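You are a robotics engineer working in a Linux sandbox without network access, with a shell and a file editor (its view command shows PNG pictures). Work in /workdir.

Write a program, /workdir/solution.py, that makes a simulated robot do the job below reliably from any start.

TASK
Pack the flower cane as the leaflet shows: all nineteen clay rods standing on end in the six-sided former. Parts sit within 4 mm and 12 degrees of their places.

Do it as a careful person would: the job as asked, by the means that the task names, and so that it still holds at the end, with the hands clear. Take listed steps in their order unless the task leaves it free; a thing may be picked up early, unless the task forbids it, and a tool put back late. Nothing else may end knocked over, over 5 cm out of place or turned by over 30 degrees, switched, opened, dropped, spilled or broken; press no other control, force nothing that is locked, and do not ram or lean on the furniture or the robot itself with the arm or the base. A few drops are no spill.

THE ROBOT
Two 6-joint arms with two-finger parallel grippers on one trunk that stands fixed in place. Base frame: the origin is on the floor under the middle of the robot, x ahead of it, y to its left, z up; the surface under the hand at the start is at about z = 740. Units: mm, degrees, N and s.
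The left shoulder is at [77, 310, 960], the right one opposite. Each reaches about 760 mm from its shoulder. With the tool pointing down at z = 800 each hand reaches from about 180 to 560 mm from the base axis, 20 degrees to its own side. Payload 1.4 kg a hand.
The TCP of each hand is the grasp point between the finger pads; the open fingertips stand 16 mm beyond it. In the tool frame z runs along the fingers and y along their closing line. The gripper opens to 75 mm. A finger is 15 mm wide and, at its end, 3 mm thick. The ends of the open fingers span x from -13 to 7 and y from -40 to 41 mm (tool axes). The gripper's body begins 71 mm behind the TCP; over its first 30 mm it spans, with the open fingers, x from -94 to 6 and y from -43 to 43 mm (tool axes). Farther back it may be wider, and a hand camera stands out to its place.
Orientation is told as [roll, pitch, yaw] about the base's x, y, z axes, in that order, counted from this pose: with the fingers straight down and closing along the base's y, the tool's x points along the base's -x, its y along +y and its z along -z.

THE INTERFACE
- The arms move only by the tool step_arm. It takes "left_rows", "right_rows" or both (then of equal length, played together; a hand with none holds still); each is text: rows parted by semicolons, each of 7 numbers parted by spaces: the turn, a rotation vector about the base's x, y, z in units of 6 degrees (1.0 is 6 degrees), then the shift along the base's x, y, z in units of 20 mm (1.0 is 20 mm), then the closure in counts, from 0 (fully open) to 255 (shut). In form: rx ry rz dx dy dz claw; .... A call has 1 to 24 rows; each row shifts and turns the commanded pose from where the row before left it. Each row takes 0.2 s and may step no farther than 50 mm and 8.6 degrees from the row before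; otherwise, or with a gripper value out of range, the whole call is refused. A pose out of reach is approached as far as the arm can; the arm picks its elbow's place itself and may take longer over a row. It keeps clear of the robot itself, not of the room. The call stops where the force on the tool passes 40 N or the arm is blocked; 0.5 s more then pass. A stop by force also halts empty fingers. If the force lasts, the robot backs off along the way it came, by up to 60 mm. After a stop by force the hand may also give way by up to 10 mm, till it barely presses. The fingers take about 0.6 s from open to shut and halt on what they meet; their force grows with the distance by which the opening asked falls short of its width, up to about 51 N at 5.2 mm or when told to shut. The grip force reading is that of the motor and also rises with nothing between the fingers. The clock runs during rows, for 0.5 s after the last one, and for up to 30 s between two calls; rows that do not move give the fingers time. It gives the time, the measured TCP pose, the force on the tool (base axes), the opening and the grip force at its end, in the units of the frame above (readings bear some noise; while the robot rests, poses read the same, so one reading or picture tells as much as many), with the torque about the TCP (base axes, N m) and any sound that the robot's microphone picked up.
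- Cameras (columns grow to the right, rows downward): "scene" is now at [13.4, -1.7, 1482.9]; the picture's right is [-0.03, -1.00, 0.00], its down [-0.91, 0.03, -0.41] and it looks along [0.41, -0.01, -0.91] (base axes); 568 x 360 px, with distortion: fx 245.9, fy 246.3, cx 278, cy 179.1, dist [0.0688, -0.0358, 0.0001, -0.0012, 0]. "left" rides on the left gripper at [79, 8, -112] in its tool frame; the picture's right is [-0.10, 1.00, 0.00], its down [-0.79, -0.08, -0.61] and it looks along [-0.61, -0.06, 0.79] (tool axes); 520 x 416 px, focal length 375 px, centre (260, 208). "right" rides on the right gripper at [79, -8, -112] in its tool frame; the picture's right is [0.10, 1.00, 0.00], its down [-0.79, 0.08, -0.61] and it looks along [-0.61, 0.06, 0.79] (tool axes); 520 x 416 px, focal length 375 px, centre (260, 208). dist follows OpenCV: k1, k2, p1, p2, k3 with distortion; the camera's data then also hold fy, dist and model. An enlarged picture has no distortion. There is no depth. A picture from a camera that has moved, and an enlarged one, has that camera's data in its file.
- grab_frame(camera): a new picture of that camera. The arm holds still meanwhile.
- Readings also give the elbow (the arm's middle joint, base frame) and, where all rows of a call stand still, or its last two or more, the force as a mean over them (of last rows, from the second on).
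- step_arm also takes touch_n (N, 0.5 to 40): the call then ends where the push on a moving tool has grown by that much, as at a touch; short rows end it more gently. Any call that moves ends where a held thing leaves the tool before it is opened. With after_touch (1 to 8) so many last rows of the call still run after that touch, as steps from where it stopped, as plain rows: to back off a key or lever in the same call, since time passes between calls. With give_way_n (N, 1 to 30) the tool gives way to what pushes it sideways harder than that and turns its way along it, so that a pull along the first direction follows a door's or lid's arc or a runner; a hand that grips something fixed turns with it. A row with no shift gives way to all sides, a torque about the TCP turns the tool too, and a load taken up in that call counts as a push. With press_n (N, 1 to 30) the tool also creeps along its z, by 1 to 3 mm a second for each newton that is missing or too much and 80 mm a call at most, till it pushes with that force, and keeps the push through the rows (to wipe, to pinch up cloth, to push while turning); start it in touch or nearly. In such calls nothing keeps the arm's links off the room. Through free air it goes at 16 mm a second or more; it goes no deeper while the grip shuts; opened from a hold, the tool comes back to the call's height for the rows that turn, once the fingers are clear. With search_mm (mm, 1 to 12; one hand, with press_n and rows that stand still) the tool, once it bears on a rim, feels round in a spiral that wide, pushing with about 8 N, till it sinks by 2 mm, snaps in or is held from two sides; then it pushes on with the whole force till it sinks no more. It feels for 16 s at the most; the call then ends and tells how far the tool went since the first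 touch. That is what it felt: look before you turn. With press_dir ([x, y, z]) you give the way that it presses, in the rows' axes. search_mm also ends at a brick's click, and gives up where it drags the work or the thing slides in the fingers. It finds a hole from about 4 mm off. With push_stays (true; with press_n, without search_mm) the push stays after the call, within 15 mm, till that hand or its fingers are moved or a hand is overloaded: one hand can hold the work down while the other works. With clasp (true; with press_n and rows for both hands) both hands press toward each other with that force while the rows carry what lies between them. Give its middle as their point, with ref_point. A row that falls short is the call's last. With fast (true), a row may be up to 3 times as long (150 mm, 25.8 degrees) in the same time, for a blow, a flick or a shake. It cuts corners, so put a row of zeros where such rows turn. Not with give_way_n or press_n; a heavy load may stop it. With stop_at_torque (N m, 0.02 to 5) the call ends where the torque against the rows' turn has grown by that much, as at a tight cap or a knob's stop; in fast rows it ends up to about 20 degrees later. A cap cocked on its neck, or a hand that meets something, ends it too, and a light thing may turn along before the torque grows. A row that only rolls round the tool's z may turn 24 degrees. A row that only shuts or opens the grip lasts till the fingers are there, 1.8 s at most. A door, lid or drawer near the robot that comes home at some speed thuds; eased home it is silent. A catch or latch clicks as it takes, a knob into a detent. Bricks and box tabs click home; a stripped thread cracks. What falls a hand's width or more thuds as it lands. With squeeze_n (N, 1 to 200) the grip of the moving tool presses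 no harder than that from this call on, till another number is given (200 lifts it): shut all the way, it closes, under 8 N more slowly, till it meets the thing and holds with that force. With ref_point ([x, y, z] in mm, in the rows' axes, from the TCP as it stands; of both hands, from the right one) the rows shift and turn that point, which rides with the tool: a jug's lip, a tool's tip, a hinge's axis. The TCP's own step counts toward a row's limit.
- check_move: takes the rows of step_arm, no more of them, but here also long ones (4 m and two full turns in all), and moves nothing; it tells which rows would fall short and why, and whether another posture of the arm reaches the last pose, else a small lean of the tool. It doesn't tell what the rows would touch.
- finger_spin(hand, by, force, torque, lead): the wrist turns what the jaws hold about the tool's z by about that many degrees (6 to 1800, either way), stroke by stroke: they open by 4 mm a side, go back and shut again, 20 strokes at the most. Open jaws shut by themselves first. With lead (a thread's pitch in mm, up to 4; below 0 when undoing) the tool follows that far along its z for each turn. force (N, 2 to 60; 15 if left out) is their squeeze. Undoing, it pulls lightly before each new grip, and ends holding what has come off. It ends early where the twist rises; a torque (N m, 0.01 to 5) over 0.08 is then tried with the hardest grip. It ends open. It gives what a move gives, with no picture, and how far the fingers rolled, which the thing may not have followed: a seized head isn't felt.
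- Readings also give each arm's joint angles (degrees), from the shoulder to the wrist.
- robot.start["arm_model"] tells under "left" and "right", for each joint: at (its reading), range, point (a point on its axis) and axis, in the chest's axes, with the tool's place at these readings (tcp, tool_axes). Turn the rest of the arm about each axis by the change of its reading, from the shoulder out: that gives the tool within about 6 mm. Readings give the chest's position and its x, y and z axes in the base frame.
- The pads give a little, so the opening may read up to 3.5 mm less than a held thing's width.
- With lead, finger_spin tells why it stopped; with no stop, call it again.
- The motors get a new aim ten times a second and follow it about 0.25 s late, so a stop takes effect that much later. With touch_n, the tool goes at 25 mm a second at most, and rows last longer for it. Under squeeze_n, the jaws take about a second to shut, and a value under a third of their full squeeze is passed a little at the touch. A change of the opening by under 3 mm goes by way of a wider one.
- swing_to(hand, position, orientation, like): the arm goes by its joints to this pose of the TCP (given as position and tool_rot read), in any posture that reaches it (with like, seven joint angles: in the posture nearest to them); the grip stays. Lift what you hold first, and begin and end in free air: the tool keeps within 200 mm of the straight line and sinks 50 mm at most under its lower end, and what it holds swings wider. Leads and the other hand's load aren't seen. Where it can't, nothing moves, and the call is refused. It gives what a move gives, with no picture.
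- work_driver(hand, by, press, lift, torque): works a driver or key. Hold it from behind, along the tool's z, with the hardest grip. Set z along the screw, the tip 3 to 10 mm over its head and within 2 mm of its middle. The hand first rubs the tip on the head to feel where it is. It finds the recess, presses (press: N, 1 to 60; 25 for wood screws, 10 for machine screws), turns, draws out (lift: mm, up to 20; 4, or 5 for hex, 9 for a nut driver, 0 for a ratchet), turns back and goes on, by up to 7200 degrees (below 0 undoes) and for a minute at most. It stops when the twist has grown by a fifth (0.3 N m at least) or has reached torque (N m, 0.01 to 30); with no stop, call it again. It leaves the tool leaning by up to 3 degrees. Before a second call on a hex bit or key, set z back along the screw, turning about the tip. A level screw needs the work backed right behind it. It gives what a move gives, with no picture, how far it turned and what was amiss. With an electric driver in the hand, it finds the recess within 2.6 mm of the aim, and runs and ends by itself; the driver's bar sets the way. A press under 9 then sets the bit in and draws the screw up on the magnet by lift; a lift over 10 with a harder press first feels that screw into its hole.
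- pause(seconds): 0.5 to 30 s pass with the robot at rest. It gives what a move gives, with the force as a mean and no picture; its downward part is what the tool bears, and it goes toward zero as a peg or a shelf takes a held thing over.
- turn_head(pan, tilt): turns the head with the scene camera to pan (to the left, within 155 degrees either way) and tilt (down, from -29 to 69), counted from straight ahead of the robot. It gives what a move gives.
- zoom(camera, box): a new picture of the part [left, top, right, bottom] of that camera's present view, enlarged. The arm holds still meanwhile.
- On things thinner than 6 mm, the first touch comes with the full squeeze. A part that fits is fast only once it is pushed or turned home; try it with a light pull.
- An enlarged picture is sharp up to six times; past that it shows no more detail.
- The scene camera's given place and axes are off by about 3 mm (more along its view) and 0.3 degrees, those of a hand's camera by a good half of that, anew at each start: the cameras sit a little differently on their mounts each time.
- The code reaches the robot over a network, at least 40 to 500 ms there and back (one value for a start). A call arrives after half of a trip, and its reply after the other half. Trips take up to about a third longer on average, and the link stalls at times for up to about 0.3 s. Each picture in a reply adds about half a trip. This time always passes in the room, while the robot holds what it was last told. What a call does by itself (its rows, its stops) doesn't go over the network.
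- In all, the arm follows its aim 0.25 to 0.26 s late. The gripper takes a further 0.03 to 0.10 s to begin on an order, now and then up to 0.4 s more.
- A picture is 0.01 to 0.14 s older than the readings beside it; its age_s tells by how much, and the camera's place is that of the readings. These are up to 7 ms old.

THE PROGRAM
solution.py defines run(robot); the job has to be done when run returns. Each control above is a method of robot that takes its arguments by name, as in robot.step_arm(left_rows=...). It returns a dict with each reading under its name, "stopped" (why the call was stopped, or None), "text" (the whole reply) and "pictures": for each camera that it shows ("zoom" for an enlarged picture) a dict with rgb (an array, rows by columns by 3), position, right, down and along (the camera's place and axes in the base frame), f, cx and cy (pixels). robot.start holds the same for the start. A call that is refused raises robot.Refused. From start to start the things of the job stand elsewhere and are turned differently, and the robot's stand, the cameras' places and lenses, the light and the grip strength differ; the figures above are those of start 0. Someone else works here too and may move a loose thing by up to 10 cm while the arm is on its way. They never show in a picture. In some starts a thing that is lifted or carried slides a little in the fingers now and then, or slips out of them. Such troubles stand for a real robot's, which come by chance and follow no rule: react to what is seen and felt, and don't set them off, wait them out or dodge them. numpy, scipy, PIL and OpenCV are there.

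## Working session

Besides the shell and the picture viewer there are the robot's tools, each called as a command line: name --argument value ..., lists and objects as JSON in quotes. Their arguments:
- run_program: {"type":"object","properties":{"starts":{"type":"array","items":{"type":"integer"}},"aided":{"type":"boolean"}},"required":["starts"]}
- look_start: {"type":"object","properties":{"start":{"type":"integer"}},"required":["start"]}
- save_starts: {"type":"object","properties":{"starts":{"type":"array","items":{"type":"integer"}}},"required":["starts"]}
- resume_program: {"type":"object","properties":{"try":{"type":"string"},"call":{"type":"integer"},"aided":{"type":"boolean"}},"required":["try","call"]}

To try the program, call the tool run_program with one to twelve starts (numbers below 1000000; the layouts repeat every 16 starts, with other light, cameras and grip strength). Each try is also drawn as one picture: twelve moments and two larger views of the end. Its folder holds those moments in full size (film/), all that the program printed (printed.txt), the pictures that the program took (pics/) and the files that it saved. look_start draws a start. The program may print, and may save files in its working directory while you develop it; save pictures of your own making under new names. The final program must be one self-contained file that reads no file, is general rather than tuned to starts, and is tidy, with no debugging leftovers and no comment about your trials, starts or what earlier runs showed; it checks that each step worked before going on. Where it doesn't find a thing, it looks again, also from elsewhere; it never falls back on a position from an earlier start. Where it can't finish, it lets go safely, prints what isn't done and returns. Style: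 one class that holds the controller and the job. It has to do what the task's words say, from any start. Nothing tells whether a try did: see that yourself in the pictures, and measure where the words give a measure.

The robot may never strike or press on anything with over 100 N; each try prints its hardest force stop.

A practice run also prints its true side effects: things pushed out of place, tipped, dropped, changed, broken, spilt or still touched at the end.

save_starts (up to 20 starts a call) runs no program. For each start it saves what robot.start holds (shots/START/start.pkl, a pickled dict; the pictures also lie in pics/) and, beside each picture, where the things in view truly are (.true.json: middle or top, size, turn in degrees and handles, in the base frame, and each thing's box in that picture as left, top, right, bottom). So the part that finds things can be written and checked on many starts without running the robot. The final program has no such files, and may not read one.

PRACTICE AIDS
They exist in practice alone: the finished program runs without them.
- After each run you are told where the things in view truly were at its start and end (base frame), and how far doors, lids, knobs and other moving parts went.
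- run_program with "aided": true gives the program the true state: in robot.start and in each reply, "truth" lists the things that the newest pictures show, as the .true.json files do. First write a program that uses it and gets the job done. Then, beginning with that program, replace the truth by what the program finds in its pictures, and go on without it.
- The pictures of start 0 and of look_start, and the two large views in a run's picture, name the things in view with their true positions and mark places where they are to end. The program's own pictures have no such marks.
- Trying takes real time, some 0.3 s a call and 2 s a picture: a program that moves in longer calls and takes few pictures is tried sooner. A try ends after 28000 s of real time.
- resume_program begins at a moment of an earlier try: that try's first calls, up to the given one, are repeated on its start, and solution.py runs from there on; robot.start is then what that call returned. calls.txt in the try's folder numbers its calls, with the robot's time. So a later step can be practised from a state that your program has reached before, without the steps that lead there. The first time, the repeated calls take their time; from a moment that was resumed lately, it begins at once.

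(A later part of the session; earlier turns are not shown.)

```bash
        self.scene_gains = colour_gains(picture)
        whole, parts = make_view(picture, self.scene_gains), []
        for x, y in itertools.product((570, 320), (0, 390, -390)):
            half = whole.size / 6
            middle = np.clip(shows(whole, (x, y, TILE_Z + HALF)), half, whole.size - half)
            frame = np.r_[middle - half, middle + half].astype(int).tolist()
            parts.append(make_view(self.robot.zoom(camera="scene", box=frame)["pictures"]["zoom"], self.scene_gains))
        if self.former is None:
            contrast, T = spot_former(whole)
            view = min(parts, key=lambda part: np.abs(shows(part, T[:3, 3]) / part.size - .5).max())
            fit = track(view, FORMER, T, firmness([8, 8, .05], [.05, .05, 5]), (6, 4, 3, 2))
            if contrast < .35 or fit.support < .3:
                raise RuntimeError("the former isn't in view")
            self.former = pose(spin(2, heading(fit.pose)), (*fit.pose[:2, 3], FLOOR_Z))
            self.cards = spot_leaflets(whole)
            self.clutter = clutter_points(whole, self.cards)
        self.loose = []
        for kind in KINDS:
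            wanted = sum(slot.kind == kind and not slot.rod for slot in self.slots)
            found = [f for view in parts for f in spot_rods(view, kind, self.off_limits(view))] if wanted else []
            chosen = []
            for fit, T in sorted(found, key=lambda f: -f[0]):
                if fit > .3 and len(chosen) < wanted and all(apart(T, rod.pose) > 14 for rod in chosen):
                    chosen.append(Record(kind=kind, pose=T, sure=False))
            self.loose += chosen
        self.spots = level_spots(whole, self.former)
        self.log("survey", self.former[:2, 3], heading(self.former), len(self.loose), len(self.spots), [(r.kind, r.pose[:3, 3]) for r in self.loose if not stands(r.pose)])  #D

    def off_limits(self, view):
        """Where clay colours in a picture don't show loose rods: on the leaflets and in the former."""
        mask = np.zeros_like(view.covered)
        for card in self.cards:
            paint(mask, shows(view, np.vstack([.93 * card[:2] + .07 * card[2:], card[2:]])))
        if any(slot.rod for slot in self.slots):
            paint(mask, shows(view, carry(self.former, prism(regular(56, 6), 10, 2 * HALF))))
        return mask

    def calibrate(self, arm):
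        """Learns where the fingertips are in the hand's picture, and the arm's errors from views of the former."""
        self.travel(arm, level_pose(-25 * arm.sign, 0, (290, 170 * arm.sign, 880)), 75)
        arm.gains = colour_gains(self.look(arm).picture)
        for step in range(4):
            view = self.look(arm)
            view.blockers, fingers, hand = [], fingers_shape(arm.gap), hand_pose(arm)
            fit = track(view, fingers, hand, firmness(4, .15), (9, 6, 4, 3, 2, 2))
            self.log("fingers", fit.support, (invert(hand) @ fit.pose)[:3, 3])  #D
            self.draw(view, fingers, fit.pose)  #D
            if fit.support > .7:
                arm.camera = invert(pose(hand[:3, :3], fit.pose[:3, 3])) @ view.pose
                break
            self.cross(arm, level_pose(-25 * arm.sign, 0, (250 + 40 * step, 40 * step * arm.sign, 880)))
        else:
            raise RuntimeError(f"the {arm.side} fingertips can't be made out")
        middle = self.former[:3, 3]
        bearing = math.degrees(math.atan2(*(middle - arm.shoulder)[1::-1]))
        solids, points, seen = hand_solids(arm, 75), self.obstacles(), 0
        for yaw in (0, 55, -55, 25, -25):
            tilts, backs = (a.ravel() for a in np.meshgrid(np.arange(0, 46, 5), np.arange(0, 300, 15)))
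            poses = level_pose(bearing + yaw, tilts, middle + 85 * UP)
            poses[:, :3, 3] -= (poses[:, :3, :3] @ [-.4, 0, .92]) * np.linalg.norm([0, 0, 1]) * backs[:, None]
            poses[:, :2, 3] -= (poses[:, :2, :3] @ [-.4, 0, .92]) * 70
            cost = strain(arm, poses) + backs / 40 + ((tilts - 20) / 20) ** 2
            cost[clearance(solids, poses, points, TILE_Z) < 25] = np.inf
            if np.isfinite(cost.min()):
                self.travel(arm, poses[cost.argmin()])
                seen += self.sight_former(arm, self.look(arm))
            if seen == 3:
                break
        if not seen:
            raise RuntimeError(f"the {arm.side} hand doesn't find the former")
        arm.calibrated = True
        self.log("calibrated", arm.side, arm.errors)  #D

    def sight_former(self, arm, view):
        """Fixes the hand's pose from the former and the rods in it. Tells whether they were made out."""
        packed = [(RODS[slot.rod.kind], invert(self.former) @ slot.rod.pose) for slot in self.slots if slot.rod]
        thing = joined([(FORMER, np.eye(4))] + packed)
        others = [planes @ invert(rod.pose) for rod in self.loose if apart(rod.pose, self.former) < 170
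                  for planes in RODS[rod.kind].solids]
        spread = doubt(arm, self.former)
        prior = np.linalg.inv(6 * spread + np.linalg.inv(firmness(1, .3)))
        scale = view.focal[0] / np.linalg.norm(view.pose[:3, 3] - self.former[:3, 3])
        reach = 3 * scale * math.sqrt(np.trace(spread[:3, :3]))
        fits = []
        for attempt in range(3):
            if attempt == 0 and reach > 8:
                continue
            start = lock_on(view, thing, self.former, round(min(reach + 10, 60) * attempt)) if attempt else self.former
            fits.append(track(view, thing, start, prior, (7, 5, 3, 2, 2), others, self.former))
            if fits[-1].support > .6:
                break
        fit = max(fits, key=lambda f: f.support)
        self.log("  former", len(fits), round(reach), round(fit.support, 2), fit.count, difference(fit.pose, self.former))  #D
        self.draw(view, thing, fit.pose, others)  #D
        if fit.support < .4 or fit.count < 35:
            return False
        self.learn(arm, view, fit.pose, self.former, fit.information + prior)
        return True

    def fit_resting(self, view, kind, guesses, reach, others, evidence=None):
        """The best fit of a resting rod from among the guesses, or None."""
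        ranked = match_outlines(view, clay_patch(view, kind) if evidence is None else evidence, kind, guesses, reach)
        tried, fits = [], []
        for area, share, T in ranked:
            if len(tried) == 6 or area < .85 * ranked[0][0] or share < .2:
                break
            if any(np.linalg.norm(turn_of(T[:3, :3] @ other[:3, :3].T)) < 22 for other in tried):
                continue
            tried.append(T)
            fit = track(view, RODS[kind], T, firmness(6, [1, 1, 1 if kind == "centre" and stands(T) else 10]), (7, 5, 3, 2, 2), others)
            fit.pose = pose(spin(2, heading(fit.pose @ invert(T))) @ T[:3, :3], fit.pose[:3, 3])
            fit.score = fit.support + area / ranked[0][0] + (.6 * pale_end(view, fit.pose) if kind == "petal" and stands(T) else 0)
            fit.share = share
            fits.append(fit)
        self.log("  fits", kind, [(round(f.support, 2), round(f.share, 2), round(f.score, 2), round(heading(f.pose)) if stands(f.pose) else "ly") for f in fits])  #D
        best = max(fits, key=lambda f: f.score, default=None)
        if best: self.draw(view, RODS[kind], best.pose, others)  #D
        return best if best and best.support > .45 and best.count > 20 else None

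    def solids_near(self, T, without=None):
        solids = [planes @ invert(self.former) for planes in FORMER.solids] if apart(T, self.former) < 130 else []
        return solids + [planes @ invert(rod.pose) for rod in self.rods()
                         if rod is not without and apart(rod.pose, T) < 90 for planes in RODS[rod.kind].solids]

    def sight_rod(self, arm, rod):
        """Measures a loose rod with the hand's camera."""
        view, T = self.look(arm), rod.pose
        reach = min(7 + 2.5 * math.sqrt(np.trace(doubt(arm, T)[:2, :2])), 26)
        ground = carry(T, RODS[rod.kind].corners)[:, 2].min()
        guesses = [T] if rod.sure else rest_poses(rod.kind, *T[:2, 3], ground, not stands(T))
        fit = self.fit_resting(view, rod.kind, guesses, reach, self.solids_near(T, rod))
        if not fit:
            raise RuntimeError(f"the {rod.kind} rod isn't where it was")
        self.log("  rod", round(reach), difference(fit.pose, T))  #D
        rod.pose = fit.pose
        if not rod.sure:
            rod.pose = self.learn(arm, view, fit.pose, pose(fit.pose[:3, :3], T[:3, 3]), firmness([3, 3, 3], 50))
        rod.sure = True

    def sight_held(self, arm, firm):
        """Measures how the rod sits in the fingers."""
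        rod, hand = arm.held, hand_pose(arm)
        body, T = RODS[rod.kind], hand @ rod.pose
        view = self.look(arm, carry(T, 1.35 * body.corners))
        axes = both(hand[:3, :3])
        prior = axes @ firmness([4, 1, 4], [1.5, 8, 2.5 if firm else 8]) @ axes.T
        fits = []
        for swings, twists in (((0,), (0,)), (range(-40, 41, 8), range(-30, 31, 15))):
            guesses = [hand @ pose(spin(1, a)) @ rod.pose @ pose(spin(2, b)) for a in swings for b in twists]
            for _, _, guess in match_outlines(view, clay_patch(view, rod.kind), rod.kind, guesses, 9)[:4]:
                fits.append(track(view, body, guess, prior, (12, 8, 5, 3, 2), anchor=pose(guess[:3, :3], T[:3, 3])))
            if max(fit.support for fit in fits) > .7:
                break
        fit = max(fits, key=lambda f: f.support)
        self.log("  held", len(fits), round(fit.support, 2), fit.count, difference(invert(hand) @ fit.pose, rod.pose), "gap", arm.gap)  #D
        self.draw(view, body, fit.pose)  #D
        if fit.support < .4:
            raise RuntimeError(f"the {rod.kind} rod can't be made out in the fingers")
        rod.pose = invert(hand) @ fit.pose

    def check_held(self, arm, view):
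        """Tells whether the rod still sits in the fingers as it did, and masks it in the picture."""
        rod = arm.held
        T = hand_pose(arm) @ rod.pose
        fit = track(view, RODS[rod.kind], T, firmness(1.5, 2), (5, 3, 2), self.solids_near(T))
        step = np.linalg.norm(pixels(view, carry(invert(view.pose) @ fit.pose, RODS[rod.kind].corners))
                              - pixels(view, carry(invert(view.pose) @ T, RODS[rod.kind].corners)), axis=1).max()
        self.log("  still held", round(fit.support, 2), fit.count, round(step, 1), difference(fit.pose, T))  #D
        return fit.support > .4 and step < 2.5

    def sight_all(self, arm):
        """Fixes the poses of the hand and of the rod that it holds over the former."""
        view = self.look(arm)
        if not self.check_held(arm, view):
            self.sight_held(arm, False)
        block(view, carry(invert(arm.camera) @ arm.held.pose, RODS[arm.held.kind].corners))
        return self.sight_former(arm, view)

    # ------------------------------------------------------------ planning

    def open_slots(self):
        """The slots that may be filled next. Petals go round the ring, so that only the last is tight."""
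        empty = [slot for slot in self.slots if not slot.rod]
        empty = [slot for slot in empty if slot.kind == empty[0].kind]
        placed = [slot.place for slot in self.slots if slot.rod and slot.kind == "petal"]
        if empty and empty[0].kind == "petal" and placed:
            return [slot for slot in empty if any(apart(slot.place, other) < 25 for other in placed)]
        return empty

    def grip_costs(self, arm, poses, widths, play, without, ground, costs):
        """Adds the cost of tight room to the costs of hand poses."""
        costs = costs.copy()
        points = self.obstacles(without)
        for width in np.unique(widths.round()):
            k = np.flatnonzero(np.isfinite(costs) & (widths.round() == width))
            if len(k):
                near = points[np.linalg.norm(points[:, :2] - poses[k[0], :2, 3], axis=1) < 290]
                room = np.minimum(*(clearance(hand_solids(arm, gap), poses[k], near, ground) for gap in (width, width + play)))
                costs[k] += np.where(room > 1, (np.maximum(5 - room, 0) / 3) ** 2, np.inf)
        return costs

    def pick_costs(self, arm, rod, grips):
        poses = rod.pose @ grips.poses
        costs = np.maximum(strain(arm, poses), strain(arm, raised(poses, 45))) + grips.costs + .5 * lean_cost(poses)
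        ground = carry(rod.pose, RODS[rod.kind].corners)[:, 2].min()
        return self.grip_costs(arm, poses, grips.widths, JAW_PLAY, rod, ground, costs)

    def slot_costs(self, arm, slot, grips, drops):
        """For each grip: the cost of filling the slot with it, the rod's pose there, and how far it falls."""
        turns = np.arange(0, 360, 15) if slot.kind == "centre" else np.zeros(1)
        places = self.former @ slot.place @ pose(spin(2, turns))
        poses = places[:, None] @ grips.poses
        costs = np.maximum(strain(arm, raised(poses, 5)), strain(arm, raised(poses, 50))) + lean_cost(poses)
        best, each = costs.argmin(0), np.arange(len(grips.poses))
        poses, costs = poses[best, each], costs[best, each] + grips.costs
        costs = np.array([self.grip_costs(arm, raised(poses, drop), grips.widths, RELEASE_PLAY, None, FLOOR_Z, costs)
                          + drop / 6 for drop in drops])
        return costs.min(0), places[best], np.array(drops)[costs.argmin(0)]

    def staging(self, rod, slot):
        """Poses at which a rod could be put down on the way to its slot, and what is left to do from each."""
        others = [other.pose for other in self.loose if other is not rod]
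        spots = [s for s in self.spots if all(np.linalg.norm(s[:2] - T[:2, 3]) > 65 for T in others)]
        places = np.array([resting(rod.kind, None, yaw, *s) for s in spots for yaw in range(0, 360, 30)]).reshape(-1, 4, 4)
        grips = grips_on(Record(kind=rod.kind, pose=np.eye(4)))
        left = 30 + np.abs(places[:, 1, 3] - self.former[1, 3]) / 20
        for arm in self.arms:
            costs = self.slot_costs(arm, slot, grips, (3, 13))[0]
            k = [i for i in np.argsort(costs)[:40] if np.isfinite(costs[i])]
            if k:
                poses = places[:, None] @ grips.poses[k]
                left = np.minimum(left, (strain(arm, poses) + .5 * lean_cost(poses) + costs[k]).min(1))
        return np.vstack([places, places @ END_OVER_END]), np.r_[left, left] + STAGING_COST

    def best_staging(self, arm, rod, grips, costs, places, left):
        """The cheapest (cost, grip's index, pose) for putting a rod down."""
        k = np.array([i for i in np.argsort(costs)[:120] if np.isfinite(costs[i])], int)
        if not len(k) or not len(places):
            return np.inf, None, None
        poses = places[:, None] @ grips.poses[k]
        total = (strain(arm, poses) + .3 * lean_cost(poses) + costs[k] + left[:, None]
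                 + apart(places, hand_pose(arm) if arm.held else rod.pose)[:, None] / 400)
        for corners, extra in hand_solids(arm, 30)[-3::2]:
            lowest = (poses[..., 2, :3] @ corners.T).min(-1) + poses[..., 2, 3]
            total[lowest < TILE_Z + 3 + extra] = np.inf
        total[poses[..., 2, 2] > -.4] = np.inf
        i, j = np.unravel_index(np.argsort(total, axis=None)[:240], total.shape)
        total = self.grip_costs(arm, poses[i, j], grips.widths[k[j]], JAW_PLAY, rod, TABLE_Z, total[i, j])
        best = total.argmin()
        return total[best], k[j[best]], places[i[best]]

    def plan(self, slot, rods):
        """The cheapest way to bring one of the rods nearer to the slot."""
        plans, picks = [], []
        upright = grips_on(Record(kind=slot.kind, pose=np.eye(4)))
        for arm in self.arms:
            there = self.slot_costs(arm, slot, upright, (3, 13))[0]
            for rod in rods:
                grips = grips_on(rod)
                costs = self.pick_costs(arm, rod, grips) + .5 * arm.parked
                picks.append((arm, rod, grips, costs))
                if stands(rod.pose):
                    k = (costs + there).argmin()
                    plans.append(Record(cost=costs[k] + there[k], arm=arm, rod=rod, grip=grips.poses[k], width=grips.widths[k], direct=True))
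        if min((p.cost for p in plans), default=np.inf) > STAGING_COST + 3:
            for arm, rod, grips, costs in sorted(picks, key=lambda p: p[3].min())[:3]:
                cost, k, _ = self.best_staging(arm, rod, grips, costs, *self.staging(rod, slot))
                if np.isfinite(cost):
                    plans.append(Record(cost=cost, arm=arm, rod=rod, grip=grips.poses[k], width=grips.widths[k], direct=False))
        best = min(plans, key=lambda p: p.cost, default=None)
        if best is None or not np.isfinite(best.cost):
            raise RuntimeError(f"no {slot.kind} rod can be taken")
        self.log("plan", slot.kind, round(heading(slot.place)), best.arm.side, best.rod.pose[:3, 3], "cost %.1f width %.1f" % (best.cost, best.width), best.direct, "tilt %.0f" % np.degrees(np.arcsin(-(best.rod.pose @ best.grip)[2, 0])))  #D
        return best

    def next_slot(self):
        """The hardest of the open slots, since each rod that is placed leaves less room."""
        slots = self.open_slots()
        grips = grips_on(Record(kind=slots[0].kind, pose=np.eye(4)))
        return max(slots, key=lambda slot: min(self.slot_costs(arm, slot, grips, (3, 13))[0].min() for arm in self.arms))

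    def way_in(self, slot, place):
        """Where the rod goes down with the most room, how much room that is, and where it is then seated."""
        back = invert(self.former)
        others = [(s.kind, back @ s.rod.pose) for s in self.slots if s.rod and apart(s.rod.pose, place) < 60]
        offsets = np.stack(np.meshgrid(np.arange(-7, 3.1, .2), np.arange(-5, 5.1, .2)), -1).reshape(-1, 2)
        room, far = room_around(slot.kind, back @ place, others, offsets), np.linalg.norm(offsets, axis=1)
        entry = (np.minimum(room, 2.4) - .12 * far).argmax()
        seat = entry
        if slot.kind != "centre":
            miss = np.linalg.norm((offsets - [1.4, 0]) * [1, 1.5], axis=1)
            seat = (miss + 6 * np.maximum(-.15 - room, 0)).argmin()
        return place @ shift(*offsets[entry]), room[entry], place @ shift(*offsets[seat])

    # ------------------------------------------------------------ handling

    def take(self, slot, plan):
        """Looks at the planned rod from above and picks it up. Gives the arm that holds it."""
        rod = plan.rod
        for _ in range(5):
            arm = plan.arm
            if not arm.calibrated:
                self.calibrate(arm)
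            goal = rod.pose @ plan.grip
            top = carry(rod.pose, RODS[rod.kind].corners)[:, 2].max()
            above = max(top, TILE_Z + 2 * HALF - 12) - carry(goal, FINGER[0])[:, 2].min()
            hover = raised(goal, above + 10 + 2 * math.sqrt(doubt(arm, goal)[2, 2]))
            self.travel(arm, hover, plan.width + JAW_PLAY)
            self.sight_rod(arm, rod)
            plan = self.plan(slot, [rod])
            goal = rod.pose @ plan.grip
            step = difference(goal, hand_pose(arm))
            if plan.arm is arm and np.linalg.norm(step[:2]) < 12 and np.linalg.norm(step[3:]) < 14 and arm.gap > plan.width + 10:
                break
        else:
            raise RuntimeError(f"the {rod.kind} rod can't be approached")
        level = pose(spin(2, math.degrees(math.atan2(-goal[0, 1], goal[1, 1]))), goal[:3, 3])
        self.reach(arm, raised(goal, above + 5), stride=12)
        self.settle(arm, raised(goal, above + 5), raised(level, above + 5), (2, 2, 3, 2, 2, 2), 2)
        self.reach(arm, goal, stride=8)
        self.settle(arm, goal, level, (1.2, .9, 1, 1.2, 1.5, 1.5), 3)
        seat = invert(hand_pose(arm)) @ rod.pose
        self.jaws(arm, 0)
        self.log("  grip", arm.gap, round(plan.width, 1))  #D
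        if not plan.width - 6 < arm.gap < plan.width + 4:
            raise RuntimeError(f"the fingers didn't close on the {rod.kind} rod")
        self.loose = [other for other in self.loose if other is not rod]
        planned = invert(plan.grip)
        planned[[0, 2], 3] = seat[[0, 2], 3]
        arm.held = Record(kind=rod.kind, pose=planned, width=plan.width)
        self.reach(arm, raised(goal, 20), raised(goal, 45), stride=15)
        self.sight_held(arm, True)
        return arm, plan.direct

    def let_go(self, arm, play):
        """Opens the fingers and lifts them clear. Gives the rod as it should now rest."""
        hand, rod = hand_pose(arm), arm.held
        arm.held = None
        self.jaws(arm, rod.width + play)
        self.reach(arm, raised(hand, 14), raised(hand, 32), stride=12)
        T = hand @ rod.pose
        T = T @ END_OVER_END if T[2, 2] < 0 else T
        return Record(kind=rod.kind, pose=pose(spin(2, heading(T)), T[:3, 3]), sure=False)

    def held_grip(self, arm):
        return Record(poses=invert(arm.held.pose)[None], widths=np.array([arm.held.width]), costs=np.zeros(1))

    def set_down(self, arm, slot):
        """Stands the held rod on the table, turned so that it can be taken on to its slot."""
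        cost, _, place = self.best_staging(arm, arm.held, self.held_grip(arm), np.zeros(1), *self.staging(arm.held, slot))
        if not np.isfinite(cost):
            raise RuntimeError(f"there is nowhere to stand the {slot.kind} rod")
        self.log("set down", place[:3, 3], round(cost, 1))  #D
        self.travel(arm, raised(place, 45) @ invert(arm.held.pose))
        if not self.check_held(arm, self.look(arm)):
            self.sight_held(arm, False)
        goal = place @ invert(arm.held.pose)
        self.reach(arm, raised(goal, 8), stride=12)
        self.settle(arm, raised(goal, 8), raised(place, 8), (4, 4, 2, 1.5, 1.5, 5), 2)
        self.reach(arm, raised(goal, -2), stride=4, free=False)
        rod = self.let_go(arm, JAW_PLAY)
        rod.pose[2, 3] = place[2, 3]
        self.loose.append(rod)
        return rod

    def insert(self, arm, slot):
        """Lowers the held rod where its slot has room, seats it outward and lets it go."""
        def aim(T, height):
            return raised(T, height) @ invert(arm.held.pose), raised(T, height - HALF)

        def survey_slot():
            costs, places, drops = self.slot_costs(arm, slot, self.held_grip(arm), np.arange(2.5, 17))
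            return costs[0], places[0], drops[0]

        cost, place, drop = survey_slot()
        if not np.isfinite(cost):
            return False
        entry, room, seat = self.way_in(slot, place)
        self.log("insert cost %.1f drop %.1f room %.1f" % (cost, drop, room), (invert(place) @ entry)[:2, 3], (invert(place) @ seat)[:2, 3])  #D
        over, slack = 2 * HALF + 5, float(np.clip(.55 * room, .45, 1.2))
        self.travel(arm, aim(entry, over + 8)[0])
        for _ in range(4):
            if not self.sight_all(arm):
                raise RuntimeError("the former can't be made out")
            step = difference(aim(entry, over)[0], hand_pose(arm))
            self.reach(arm, aim(entry, over)[0], stride=8)
            self.settle(arm, *aim(entry, over), (slack, slack, 2, .8, .8, 1))
            if np.linalg.norm(step[:2]) < 2.5 * room and np.linalg.norm(step[3:]) < 3:
                break
        drop = survey_slot()[2]
        for height in (over - 9, drop + 6) if room < 1.8 else (drop + 6,):
            self.reach(arm, aim(entry, height)[0], stride=5, free=room > 1)
            self.settle(arm, *aim(entry, height), (slack, slack, 3, 1, 1, 1.2), 2, free=room > 1)
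        self.sight_all(arm)
        drop = survey_slot()[2]
        self.reach(arm, aim(seat, drop)[0], stride=4, free=False)
        bounds = (.6, .35, 1.2, .8, .8, .7) if slot.kind == "filler" else (.6, .6, 1.2, 1.2, 1.2, 1.2)
        self.settle(arm, *aim(seat, drop), bounds, 6 if slot.kind == "filler" else 2, free=slot.kind == "filler")
        if slot.kind == "filler":
            self.sight_all(arm)
            self.settle(arm, *aim(seat, drop), bounds, 5)
        self.log("  release", difference(invert(place) @ hand_pose(arm) @ arm.held.pose, np.eye(4)))  #D
        slot.rod = self.let_go(arm, RELEASE_PLAY)
        slot.rod.pose[2, 3] = FLOOR_Z + HALF
        self.inspect(arm, slot)
        return True

    def inspect(self, arm, slot):
        """Measures the rods in the former."""
        view = self.look(arm, carry(self.former, prism(regular(50, 6), 15, 2 * HALF)))
        rod, slot.rod = slot.rod, None
        self.loose.append(rod)
        self.sight_former(arm, view)
        self.loose.pop()
        slot.rod = rod
        for s in self.slots:
            if s.rod:
                fit = track(view, RODS[s.kind], s.rod.pose, firmness([2, 2, 1], [1, 1, 5]), (8, 5, 3, 2), self.solids_near(s.rod.pose, s.rod))
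                if s is slot: self.draw(view, RODS[s.kind], fit.pose, self.solids_near(s.rod.pose, s.rod))  #D
                if s is slot or np.abs(difference(fit.pose, s.rod.pose)[:2]).max() > .5 or (fit.count and fit.support < .4): self.log("  placed" if s is slot else "   other", s.kind, round(heading(s.place)), round(fit.support, 2), fit.count, difference(invert(self.former @ s.place) @ fit.pose, np.eye(4)))  #D
                if fit.support > .4 and fit.count > 25:
                    s.rod.pose = pose(spin(2, heading(fit.pose)), (*fit.pose[:2, 3], FLOOR_Z + HALF))

    def fill(self, slot):
        """Brings a rod to the slot, by way of the table where one grip won't do."""
        rods = [rod for rod in self.loose if rod.kind == slot.kind]
        for _ in range(4):
            arm, direct = self.take(slot, self.plan(slot, rods))
            if direct and self.insert(arm, slot):
                return
            rods = [self.set_down(arm, slot)]
        raise RuntimeError(f"the {slot.kind} rod can't be brought to its place")

    def run(self):
        for arm in self.arms:
            self.resync(arm)
        self.survey()
        while self.open_slots():
            self.fill(self.next_slot())
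        for arm in self.arms:
            self.park(arm)


def run(robot):
    CanePacker(robot).run()
EOF
cat >> src/b_vis.py <<'EOF'


def clutter_points(view, cards):
    """Points on the leaflets and on the extruder's green barrel."""
    u, v = (a.reshape(-1, 1) for a in np.meshgrid(np.linspace(-.02, 1.02, 24), np.linspace(0, 1, 20)))
    points = [card[0] + u * (card[1] - card[0]) + v * (card[2] - card[0]) for card in cards]
    red, blue = tints(view.image)
    count, labels, stats, _ = cv2.connectedComponentsWithStats(np.uint8((red < -.3) & (blue < 0) & (blue > .75 * red)))
    for k in 1 + np.flatnonzero(stats[1:, 4] > 60):
        spots = np.argwhere(labels == k)[:, ::-1]
        feet = np.array([on_level(view, spot, TABLE_Z + 12) for spot in spots[::3]])
        foot = feet[np.linalg.norm(feet - view.pose[:3, 3], axis=1).argmin()]
        middle = foot[:2] + 12 * unit(foot[:2] - view.pose[:2, 3])
        points += [at_height(regular(20, 10) + middle, foot[2] + z) for z in range(10, 141, 13)]
    return np.vstack(points + [np.zeros((0, 3))])


def level_spots(view, former):
    """Places on the bare table between the arms where a rod can be stood."""
    spots = []
    for x, y in itertools.product(range(210, 480, 40), range(-280, 281, 40)):
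        disc = np.vstack([at_height(regular(r, 16) + [x, y], TABLE_Z) for r in (6, 18, 30, 40)])
        clear = np.abs(carry(invert(former), np.array([x, y, FLOOR_Z]))).max() > PLATE + 45
        if clear and is_wood(sample(view.image, shows(view, disc)[None])).all():
            spots.append(np.array([x, y, TABLE_Z]))
    return spots
EOF
sed -i 's/\[carry(RODS\[rod.kind\].skin, rod.pose) if False else carry(rod.pose, RODS\[rod.kind\].skin)/[carry(rod.pose, RODS[rod.kind].skin)/; s/ \* np.linalg.norm(\[0, 0, 1\])//' src/d_job.py
cat > src/z_dev.py <<'EOF'


import pickle, time, traceback, os
np.set_printoptions(precision=2, suppress=True, linewidth=220)


class Recorder:
    def __init__(s, robot):
        s._r = robot; s.start = robot.start; s.Refused = robot.Refused; s.calls = []
    def __getattr__(s, name):
        def call(**k):
            r = getattr(s._r, name)(**k)
            s.calls.append((name, k, {a: ({c: {x: y for x, y in p.items() if x != 'rgb'} for c, p in b.items()} if a == 'pictures' else b) for a, b in r.items()}))
            return r
        return call


class Dev(CanePacker):
    moves = []; time = 0; drawn = 0
    def log(s, *a):
        print('%d %.0f' % (len(s.robot.calls), s.time), *[round(float(x), 2) if isinstance(x, float) else x for x in a], flush=True)
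    def draw(s, view, thing, T, others=()):
        Tc = invert(view.pose) @ T
        m = visible_marks(view, thing, Tc, [p @ view.pose for p in others])
        im = np.uint8(255 * (view.image / 255) ** .8)
        if len(m):
            sp, ac = projected(view, m, Tc); o, t = find_edges(view, m, sp, ac, 2)
            for p, a, b in zip(sp, o, t): cv2.circle(im, np.int32(p + .5), 1, (0, 255, 0) if abs(a) < .9 and b > 0 else (255, 0, 0), -1)
        os.makedirs('dbg', exist_ok=True); s.drawn += 1
        cv2.imwrite('dbg_%04d_%d.jpg' % (len(s.robot.calls), s.drawn), im[..., ::-1])
    def open_slots(s):
        if sum(x.rod is not None for x in s.slots) >= LIMIT: return []
        return super().open_slots()
    def snapshot(s):
        s.snaps.append((len(s.robot.calls), pickle.dumps({k: v for k, v in s.__dict__.items() if k not in ('robot', 'snaps')})))
    def look(s, *a, **k):
        s.snapshot(); return super().look(*a, **k)


def run(robot):
    t0 = time.time(); rec = Recorder(robot); job = Dev(rec); job.snaps = []
    try:
        job.run()
    except Exception:
        traceback.print_exc(file=__import__('sys').stdout)
    pickle.dump((robot.start, rec.calls, job.moves, job.snaps), open('log.pkl', 'wb'))
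    print('wall %.0f cpu %.0f' % (time.time() - t0, time.process_time()))
EOF
cat > build.py <<'EOF'
import sys,re
src=''.join(open('src/%s.py'%n).read() for n in('a_geo','b_vis','c_kin','d_job'))
if sys.argv[1]=='final':
    out=''.join(l for l in src.splitlines(True) if not l.rstrip().endswith('#D'))
else:
    out=src+open('src/z_dev.py').read()+'\nLIMIT=%s\n'%sys.argv[1]
open(sys.argv[2] if len(sys.argv)>2 else 'solution.py','w').write(out);compile(out,'s','exec')
EOF
cat > tmp/t_plan.py <<'EOF'
import sys,glob,os
os.system('python build.py 19 tmp/sol.py');exec(open('tmp/sol.py').read())
class Fake:
    Refused=KeyError
    def __init__(s,st,log):
        s.start=st;s.calls=[];s.P=[l for l in log if l[0]=='grab_frame'][0][2];s.Z=[l[2] for l in log if l[0]=='zoom' and l[1]['camera']=='scene']
    def turn_head(s,**k):pass
    def grab_frame(s,**k):return s.P
    def zoom(s,**k):return s.Z.pop(0)
for f in sorted(glob.glob('runs/01[01]*/log.pkl')):
    if sys.argv[1:] and f[14:17] not in sys.argv[1:]: continue
    st,log=pickle.load(open(f,'rb'));j=Dev(Fake(st,log));j.log=lambda *a:0;t0=time.time()
    for a in j.arms:a.parked=True
    j.survey();out=[]
    while j.open_slots():
        slot=j.next_slot();rods=[r for r in j.loose if r.kind==slot.kind];s=''
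        for _ in range(3):
            try:p=j.plan(slot,rods)
            except RuntimeError as e: s+='FAIL';p=None;break
            for a in j.arms:a.parked=a is not p.arm
            s+=p.arm.side[0].upper()+'%d'%np.degrees(np.arcsin(-(p.rod.pose@p.grip)[2,0])).round()+('' if stands(p.rod.pose) else 'ly')+('w' if p.width>25 else '')
            j.loose=[r for r in j.loose if r is not p.rod]
            if p.direct: s+=':%.0f'%p.cost;break
            g=Record(poses=p.grip[None],widths=np.array([p.width]),costs=np.zeros(1))
            c,_,pl=j.best_staging(p.arm,p.rod,g,np.zeros(1),*j.staging(p.rod,slot));pl=pl@END_OVER_END if pl[2,2]<0 else pl
            rods=[Record(kind=slot.kind,pose=pl,sure=False)];j.loose+=rods;s+='>'
        slot.rod=Record(kind=slot.kind,pose=j.former@slot.place);out.append(s)
    print(f[14:17],j.former[:2,3].round(),len(j.spots),'%.0fs'%(time.time()-t0),' '.join(out),flush=True)
EOF
timeout 560 python tmp/t_plan.py 160 147 161
```

```text
147 [561. -52.] 50 24s R35w:9 R35:3 R20w:7 R0>R35:3 R0>R25:1 R25:1 L45:7 R35:5 R35:4 L40:6 R25:4 L35:7 L0>R35:5 R45:6 L10>R30:5 L40:8 L40:5 L45:7 L40:5
160 [516. -98.] 52 31s R25w:8 R25:1 R5>R20:1 R20:1 R20>R10:1 R25:1 R20:3 R30:4 R25w:10 R40:5 L35:5 L30:7 L45:8 R25:3 L0>R20:3 R25:4 R45:6 L40:5 L40:5
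161 [471. -47.] 49 41s L40:5 R0>R20:1 R15:1 R10:1 L45:8 R0:1 R20:3 R20:3 L20:3 L35:5 L20:3 FAIL L30:4 L40:6 L30:5 L20:4 L30:4 L25:3 L25:3
```

```bash
cd /workdir; python build.py 3
```

```text
(no output)
```

run_program --starts '[160]' --aided true

```text
start 160: the program ran to its end; ended at 178 s after 87 calls; force stops 0; side effects: none; picture: runs/014_start160/film.png
truly, at the start (base frame, mm): petal rod middle [451.0, 44.0, 763.0], turned -76.0 degrees; petal rod middle [429.0, 97.0, 763.0], turned -79.0 degrees; petal rod middle [407.0, 149.0, 763.0], turned -78.0 degrees; petal rod middle [520.0, 73.0, 763.0], turned -58.0 degrees; petal rod middle [498.0, 126.0, 763.0], turned -75.0 degrees; petal rod middle [476.0, 178.0, 763.0], turned -70.0 degrees; leaf rod middle [384.0, 204.0, 763.0], turned -79.0 degrees; leaf rod middle [453.0, 233.0, 763.0], turned -70.0 degrees; leaf rod middle [361.0, 258.0, 763.0], turned -79.0 degrees; leaf rod middle [524.0, -411.0, 763.0], turned -72.0 degrees; leaf rod middle [598.0, -401.0, 763.0], turned -84.0 degrees; leaf rod middle [365.0, -475.0, 757.0], turned 169.0 degrees; filler rod middle [500.0, -239.0, 763.0], turned -94.0 degrees; filler rod middle [508.0, -296.0, 763.0], turned -77.0 degrees; filler rod middle [516.0, -352.0, 763.0], turned -90.0 degrees; filler rod middle [580.0, -228.0, 763.0], turned -86.0 degrees
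truly, at the end (base frame, mm): petal rod middle [451.0, 44.0, 763.0], turned -76.0 degrees; petal rod middle [429.0, 97.0, 763.0], turned -79.0 degrees; petal rod middle [407.0, 149.0, 763.0], turned -78.0 degrees; petal rod middle [520.0, 73.0, 763.0], turned -58.0 degrees; petal rod middle [498.0, 126.0, 763.0], turned -75.0 degrees; petal rod middle [476.0, 178.0, 763.0], turned -70.0 degrees; leaf rod middle [384.0, 204.0, 763.0], turned -79.0 degrees; leaf rod middle [453.0, 233.0, 763.0], turned -70.0 degrees; leaf rod middle [361.0, 258.0, 763.0], turned -79.0 degrees; leaf rod middle [365.0, -475.0, 757.0], turned 169.0 degrees; filler rod middle [500.0, -239.0, 763.0], turned -94.0 degrees; filler rod middle [549.0, -83.0, 765.0], turned 30.0 degrees; filler rod middle [547.0, -118.0, 765.0], turned -30.0 degrees; filler rod middle [580.0, -228.0, 763.0], turned -86.0 degrees; filler rod middle [587.0, -285.0, 763.0], turned -83.0 degrees; filler rod middle [595.0, -341.0, 763.0], turned -82.0 degrees
2 14.4
65 136   held 1 0.96 90 [ 1.43 -0.28  0.13  1.54  0.23  0.26] gap 14.2
65 136 insert cost 0.7 drop 2.5 room 2.5 [-2. -0.] [0.6 0. ]
65 136   travel 2 2.0 [30.   14.37]
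67 141   still held 0.68 64 0.7 [-0.19 -0.46  0.22 -0.25  0.04  0.15]
67 141   former 1 18 0.95 323 [-1.22  1.13 -0.35  0.   -0.19  0.13]
68 144   settle 0 [ 0.12  0.21  1.83  0.22 -0.15 -0.2 ]
69 147   settle 0 [-0.16 -0.01  0.04 -0.01  0.15  0.  ]
70 147   still held 0.89 84 0.5 [-0.21 -0.4   0.27 -0.01  0.04  0.08]
70 147   former 1 10 0.98 336 [ 0.19 -0.17 -0.56  0.27  0.02  0.05]
77 162   settle 6 [ 0.28 -0.98  1.25  0.18 -0.09  0.53]
78 162   still held 0.88 79 1.5 [-0.05  0.49 -0.28  0.62  0.65  0.46]
78 162   former 1 10 0.97 310 [-0.63  0.04 -0.22  0.01  0.03  0.  ]
83 172   settle 5 [ 0.63 -0.23  1.44  0.58  0.04  0.47]
83 172   release [-0.04  0.4   1.06 -0.58 -0.04 -0.47]
86 177   former 1 25 0.84 225 [-0.9  -0.2   0.28 -0.24 -0.18 -0.08]
86 177   placed filler -30 0.82 97 [-0.25  0.1   0.19  0.09  0.06 -0.03]
86 177 plan filler 90 right [ 501.97 -237.53  763.  ] cost 9.7 width 44.6 True tilt -15
86 177   travel 2 2.0 [22.37 10.05]
Traceback (most recent call last):
  File "solution.py", line 1570, in run
    job.run()
    ~~~~~~~^^
  File "solution.py", line 1521, in run
    self.fill(self.next_slot())
    ~~~~~~~~~^^^^^^^^^^^^^^^^^^
  File "solution.py", line 1510, in fill
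    arm, direct = self.take(slot, self.plan(slot, rods))
                  ~~~~~~~~~^^^^^^^^^^^^^^^^^^^^^^^^^^^^^
  File "solution.py", line 1390, in take
    self.travel(arm, hover, plan.width + JAW_PLAY)
    ~~~~~~~~~~~^^^^^^^^^^^^^^^^^^^^^^^^^^^^^^^^^^^
  File "solution.py", line 1012, in travel
    self.cross(arm, goal, gap)
    ~~~~~~~~~~^^^^^^^^^^^^^^^^
  File "solution.py", line 1033, in cross
    self.move(arm, max(found, key=lambda f: f[0])[1])
    ~~~~~~~~~^^^^^^^^^^^^^^^^^^^^^^^^^^^^^^^^^^^^^^^^
  File "solution.py", line 958, in move
    self.send(arm, np.vstack([commands, commands[-1]]))
    ~~~~~~~~~^^^^^^^^^^^^^^^^^^^^^^^^^^^^^^^^^^^^^^^^^^
  File "solution.py", line 914, in send
    reply = self.robot.step_arm(**{arm.side + "_rows": rows}, **options)
  File "solution.py", line 1539, in call
    r = getattr(s._r, name)(**k)
Refused: row 4 steps farther than a row can; nothing moved
wall 191 cpu 14
```

```bash
cd /workdir; wc -l src/*.py; head -52 runs/014_start160/printed.txt | cut -c1-200; ls runs/014_start160 | head -8
```

```text
  301 src/a_geo.py
  374 src/b_vis.py
  171 src/c_kin.py
  681 src/d_job.py
   47 src/z_dev.py
 1574 total
2 0   travel 1 14.0 [30. 30.]
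3 7   travel 1 14.0 [30. 30.]
12 10 survey [515.67 -97.71] 0.04 19 52 []
12 10 plan filler 30 right [ 509.01 -293.05  763.  ] cost 7.7 width 44.6 True tilt 25
12 10   travel 1 14.0 [30. 30.]
15 27 fingers 1.0 [ 2.03 -0.61 -2.16]
15 27   travel 1 14.0 [30. 30.]
17 31   former 1 150 0.96 427 [ 6.45 11.12 12.39  1.32 -5.02  2.66]
17 31   travel 1 14.0 [30. 30.]
19 36   former 1 31 0.91 456 [ 5.06 -2.38 -1.19 -1.32 -1.86 -0.02]
19 36   travel 1 14.0 [30. 30.]
21 42   former 1 24 0.98 444 [ 1.4   2.77  1.34  0.64 -0.44  0.27]
21 42 calibrated right [-0.68  0.51  0.1   4.11 -0.12 -1.7   0.53  0.    0.13 -0.22  0.48  0.08  0.11  0.09  0.17  0.09 14.15  3.3   1.39 -2.47  0.37 -0.7  -0.15 -0.07  0.48 -0.09 -0.39 -0.44 -0.15  0
21 42   travel 2 2.0 [30.   15.18]
23 47   fits filler [(np.float64(0.98), np.float64(0.83), np.float64(1.98), -77)]
23 47   rod 19 [-5.95 -4.06 -0.8  -0.    0.    3.19]
23 47 plan filler 30 right [ 506.83 -295.33  762.42] cost 6.4 width 14.4 True tilt -5
23 47   travel 2 2.0 [12.29 15.19]
26 55   fits filler [(np.float64(0.97), np.float64(0.64), np.float64(1.97), -77)]
26 55   rod 16 [ 2.48  0.56 -1.23  0.   -0.    0.13]
26 55 plan filler 30 right [ 509.31 -294.77  761.19] cost 6.8 width 14.4 True tilt 0
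28 59   settle 1 [ 1.12  0.15  1.92  0.09 -0.14 -0.13]
30 64   settle 1 [-0.3   0.    0.44 -0.17  0.42  0.18]
31 66   grip 14.2 14.4
33 69   held 1 0.99 80 [ 1.44  0.04 -0.23 -0.19  0.56  0.1 ] gap 14.2
33 69 insert cost 6.0 drop 2.5 room 2.5 [-2.  0.] [0.6 0. ]
33 69   travel 2 7.6 [30. 30.]
35 75   still held 0.98 80 0.5 [ 0.19 -0.22  0.29 -0.17 -0.25 -0.14]
35 75   former 1 26 0.85 310 [ 4.34  4.47 -0.1  -0.    0.06  0.13]
36 78   settle 0 [ 0.24  0.51  0.62 -0.12  0.33  0.08]
38 83   settle 1 [-0.12  0.05  2.01  0.58 -0.08  0.15]
39 83   still held 0.94 76 0.6 [ 0.13 -0.11  0.43  0.38 -0.03  0.07]
39 83   former 1 15 0.9 260 [-1.5   0.08 -0.66 -0.16  0.09  0.03]
46 98   settle 6 [-0.51  0.95 -2.63  0.09  0.08  0.07]
47 98   still held 0.93 62 0.5 [-0.07  0.12  0.09  0.16 -0.09 -0.03]
47 98   former 1 12 0.94 262 [ 0.98 -0.59 -0.6   0.02  0.1  -0.07]
52 108   settle 5 [-0.99  0.47 -7.12  0.76  0.34  0.08]
52 108   release [ 1.49 -0.24  9.62 -0.76 -0.34 -0.08]
55 113   former 1 40 0.75 243 [ 1.1   2.95 -0.96 -0.02  0.45  0.07]
55 113   placed filler 30 0.96 110 [ 0.65 -1.86 -0.06  0.11  0.37  0.36]
55 113 plan filler -30 right [ 516.62 -349.14  763.  ] cost 0.9 width 14.4 True tilt 20
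55 113   travel 2 2.0 [27.56  9.11]
58 121   fits filler [(np.float64(0.99), np.float64(0.75), np.float64(1.99), -89)]
58 121   rod 16 [ 0.01 -5.5  -0.34 -0.   -0.    0.6 ]
58 121 plan filler -30 right [ 516.76 -352.71  762.69] cost 0.8 width 14.4 True tilt 20
59 124   settle 0 [ 0.26 -1.19 -0.06  0.32  0.02 -0.11]
62 130   settle 2 [ 0.65 -0.35 -0.04 -0.27  0.01 -0.25]
63 133   grip 14.2 14.4
65 136   held 1 0.96 90 [ 1.43 -0.28  0.13  1.54  0.23  0.26] gap 14.2
65 136 insert cost 0.7 drop 2.5 room 2.5 [-2. -0.] [0.6 0. ]
65 136   travel 2 2.0 [30.   14.37]
67 141   still held 0.68 64 0.7 [-0.19 -0.46  0.22 -0.25  0.04  0.15]
calls.txt
dbg
dbg_0015_1.jpg
dbg_0017_2.jpg
dbg_0019_3.jpg
dbg_0021_4.jpg
dbg_0023_5.jpg
dbg_0026_6.jpg
```

```bash
cd /workdir; cat > tmp/t_mv.py <<'EOF'
import pickle,sys,numpy as np
np.set_printoptions(precision=2,suppress=True,linewidth=220,floatmode='fixed',sign=' ')
st,calls,moves,snaps=pickle.load(open(sys.argv[1]+'/log.pkl','rb'))
for side,d,way,lag,cq,miss,free,u in moves[int(sys.argv[2]):int(sys.argv[3])]:
    print(side[0],int(free),'step',np.clip(d,-9,9),'miss',miss,'c-q',cq)
EOF
python tmp/t_mv.py runs/014_start160 14 34
```

```text
r 1 step [ 0.28  3.98 -6.05  2.14 -0.29  0.11] miss [ 0.11  1.66 -3.44  2.11 -0.12 -0.02] c-q [ 0.41  2.76 -3.95  2.37 -0.83  0.39]
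r 1 step [ 0.10  1.04  4.73 -5.44 -0.12 -0.02] miss [-0.16 -1.09 -0.02 -0.89  0.36  0.33] c-q [ 0.27  0.99  0.47 -1.32 -0.47 -0.39]
r 1 step [ 0.00 -1.09  0.00 -0.84  0.00  0.00] miss [-0.05 -0.15 -0.22  0.36  0.22  0.04] c-q [ 0.13 -1.90  0.08 -0.58 -0.10 -0.20]
r 0 step [-0.10  1.01 -1.03  0.09  0.50  0.27] miss [ 0.01  0.54 -0.48 -0.06  0.29  0.25] c-q [-0.29  2.00 -2.19  1.16  0.73  0.63]
r 1 step [ 0.00  0.54 -0.50  0.00  0.31  0.32] miss [-0.02 -0.66  1.93 -0.97  0.30  0.32] c-q [-0.19  0.87 -0.02 -0.21  0.73  0.69]
r 1 step [ 0.00  0.42  0.00  0.00  0.22 -0.31] miss [ 0.01  0.09 -0.77  0.17  0.12  0.15] c-q [-0.11  1.26 -0.70  0.03  0.71 -0.41]
r 1 step [ 0.00 -0.41  0.00  0.00  0.14  0.82] miss [ 0.08  0.63 -0.32  0.18 -0.32  0.19] c-q [-0.01 -1.24 -0.71  0.19  0.39  0.72]
r 1 step [ 0.00  0.44  0.00  0.00  0.00  0.29] miss [-0.16 -0.38 -0.12 -0.04 -0.04  0.02] c-q [-0.11  0.86 -0.54  0.07  0.20  0.65]
r 1 step [ 0.00 -0.45  0.00  0.00 -0.59  0.14] miss [ 0.04  0.05 -0.17 -0.10 -0.17 -0.15] c-q [-0.04 -1.49 -0.47 -0.05 -0.77  0.51]
r 1 step [ 0.00  0.00  0.00 -0.38  0.00 -0.51] miss [ 0.15  0.41 -0.27  0.09 -0.02 -0.06] c-q [ 0.08 -0.51 -0.53 -0.66 -0.48 -0.53]
r 1 step [ 0.00  0.26  0.00  0.00  0.00  0.58] miss [-0.20 -0.05 -0.80  0.74  0.01  0.34] c-q [-0.09  1.00 -1.04  0.29 -0.28  0.89]
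r 1 step [ 0.00 -0.33  0.00  0.00 -0.51 -0.22] miss [ 0.09  0.23 -0.65  0.28 -0.43  0.05] c-q [ 0.01 -1.30 -1.21  0.44 -1.07 -0.46]
r 1 step [ 0.00 -0.17  0.00  0.00 -0.21  0.40] miss [-0.01 -0.15  0.80 -0.66 -0.06  0.01] c-q [-0.00 -1.54 -0.00 -0.35 -0.94  0.74]
r 1 step [ 0.00  0.20  0.00  0.00  0.00  0.24] miss [-0.13 -0.29 -0.45  0.18  0.10 -0.07] c-q [-0.09  0.75 -0.40 -0.04 -0.48  0.67]
r 1 step [ 0.00  0.00 -0.69  0.00 -0.31 -0.85] miss [ 0.06  0.40  0.85 -0.95 -0.02  0.06] c-q [-0.01  0.82 -0.12 -0.91 -0.93 -0.43]
r 1 step [ 0.08  1.20 -9.00  9.00 -0.02 -0.03] miss [-0.11  2.19 -5.11  4.83  0.24  0.10] c-q [ 0.25  2.94 -5.11  5.69 -0.71 -0.36]
r 1 step [-9.00 -9.00  9.00 -9.00  2.71 -9.00] miss [ 0.03 -0.37  0.08 -0.13  0.30  0.07] c-q [-0.27  1.57  0.55 -0.83  0.78 -0.34]
r 1 step [-1.04 -0.10  1.12 -1.72  0.91  1.61] miss [-0.30  0.14 -0.23  0.16  0.36  0.07] c-q [-0.47 -1.35  0.30 -0.61  0.97  0.77]
r 1 step [-0.29  1.96  0.81 -2.71  0.36  0.06] miss [ 0.06 -0.19  0.00 -0.03 -0.20 -0.20] c-q [-0.34  1.57  0.41 -0.72  0.63  0.55]
r 1 step [ 0.00 -0.19  0.00  0.00  0.00  0.00] miss [ 0.10 -0.12 -0.15  0.06 -0.01 -0.01] c-q [-0.14 -1.52  0.11 -0.37  0.37  0.32]
```

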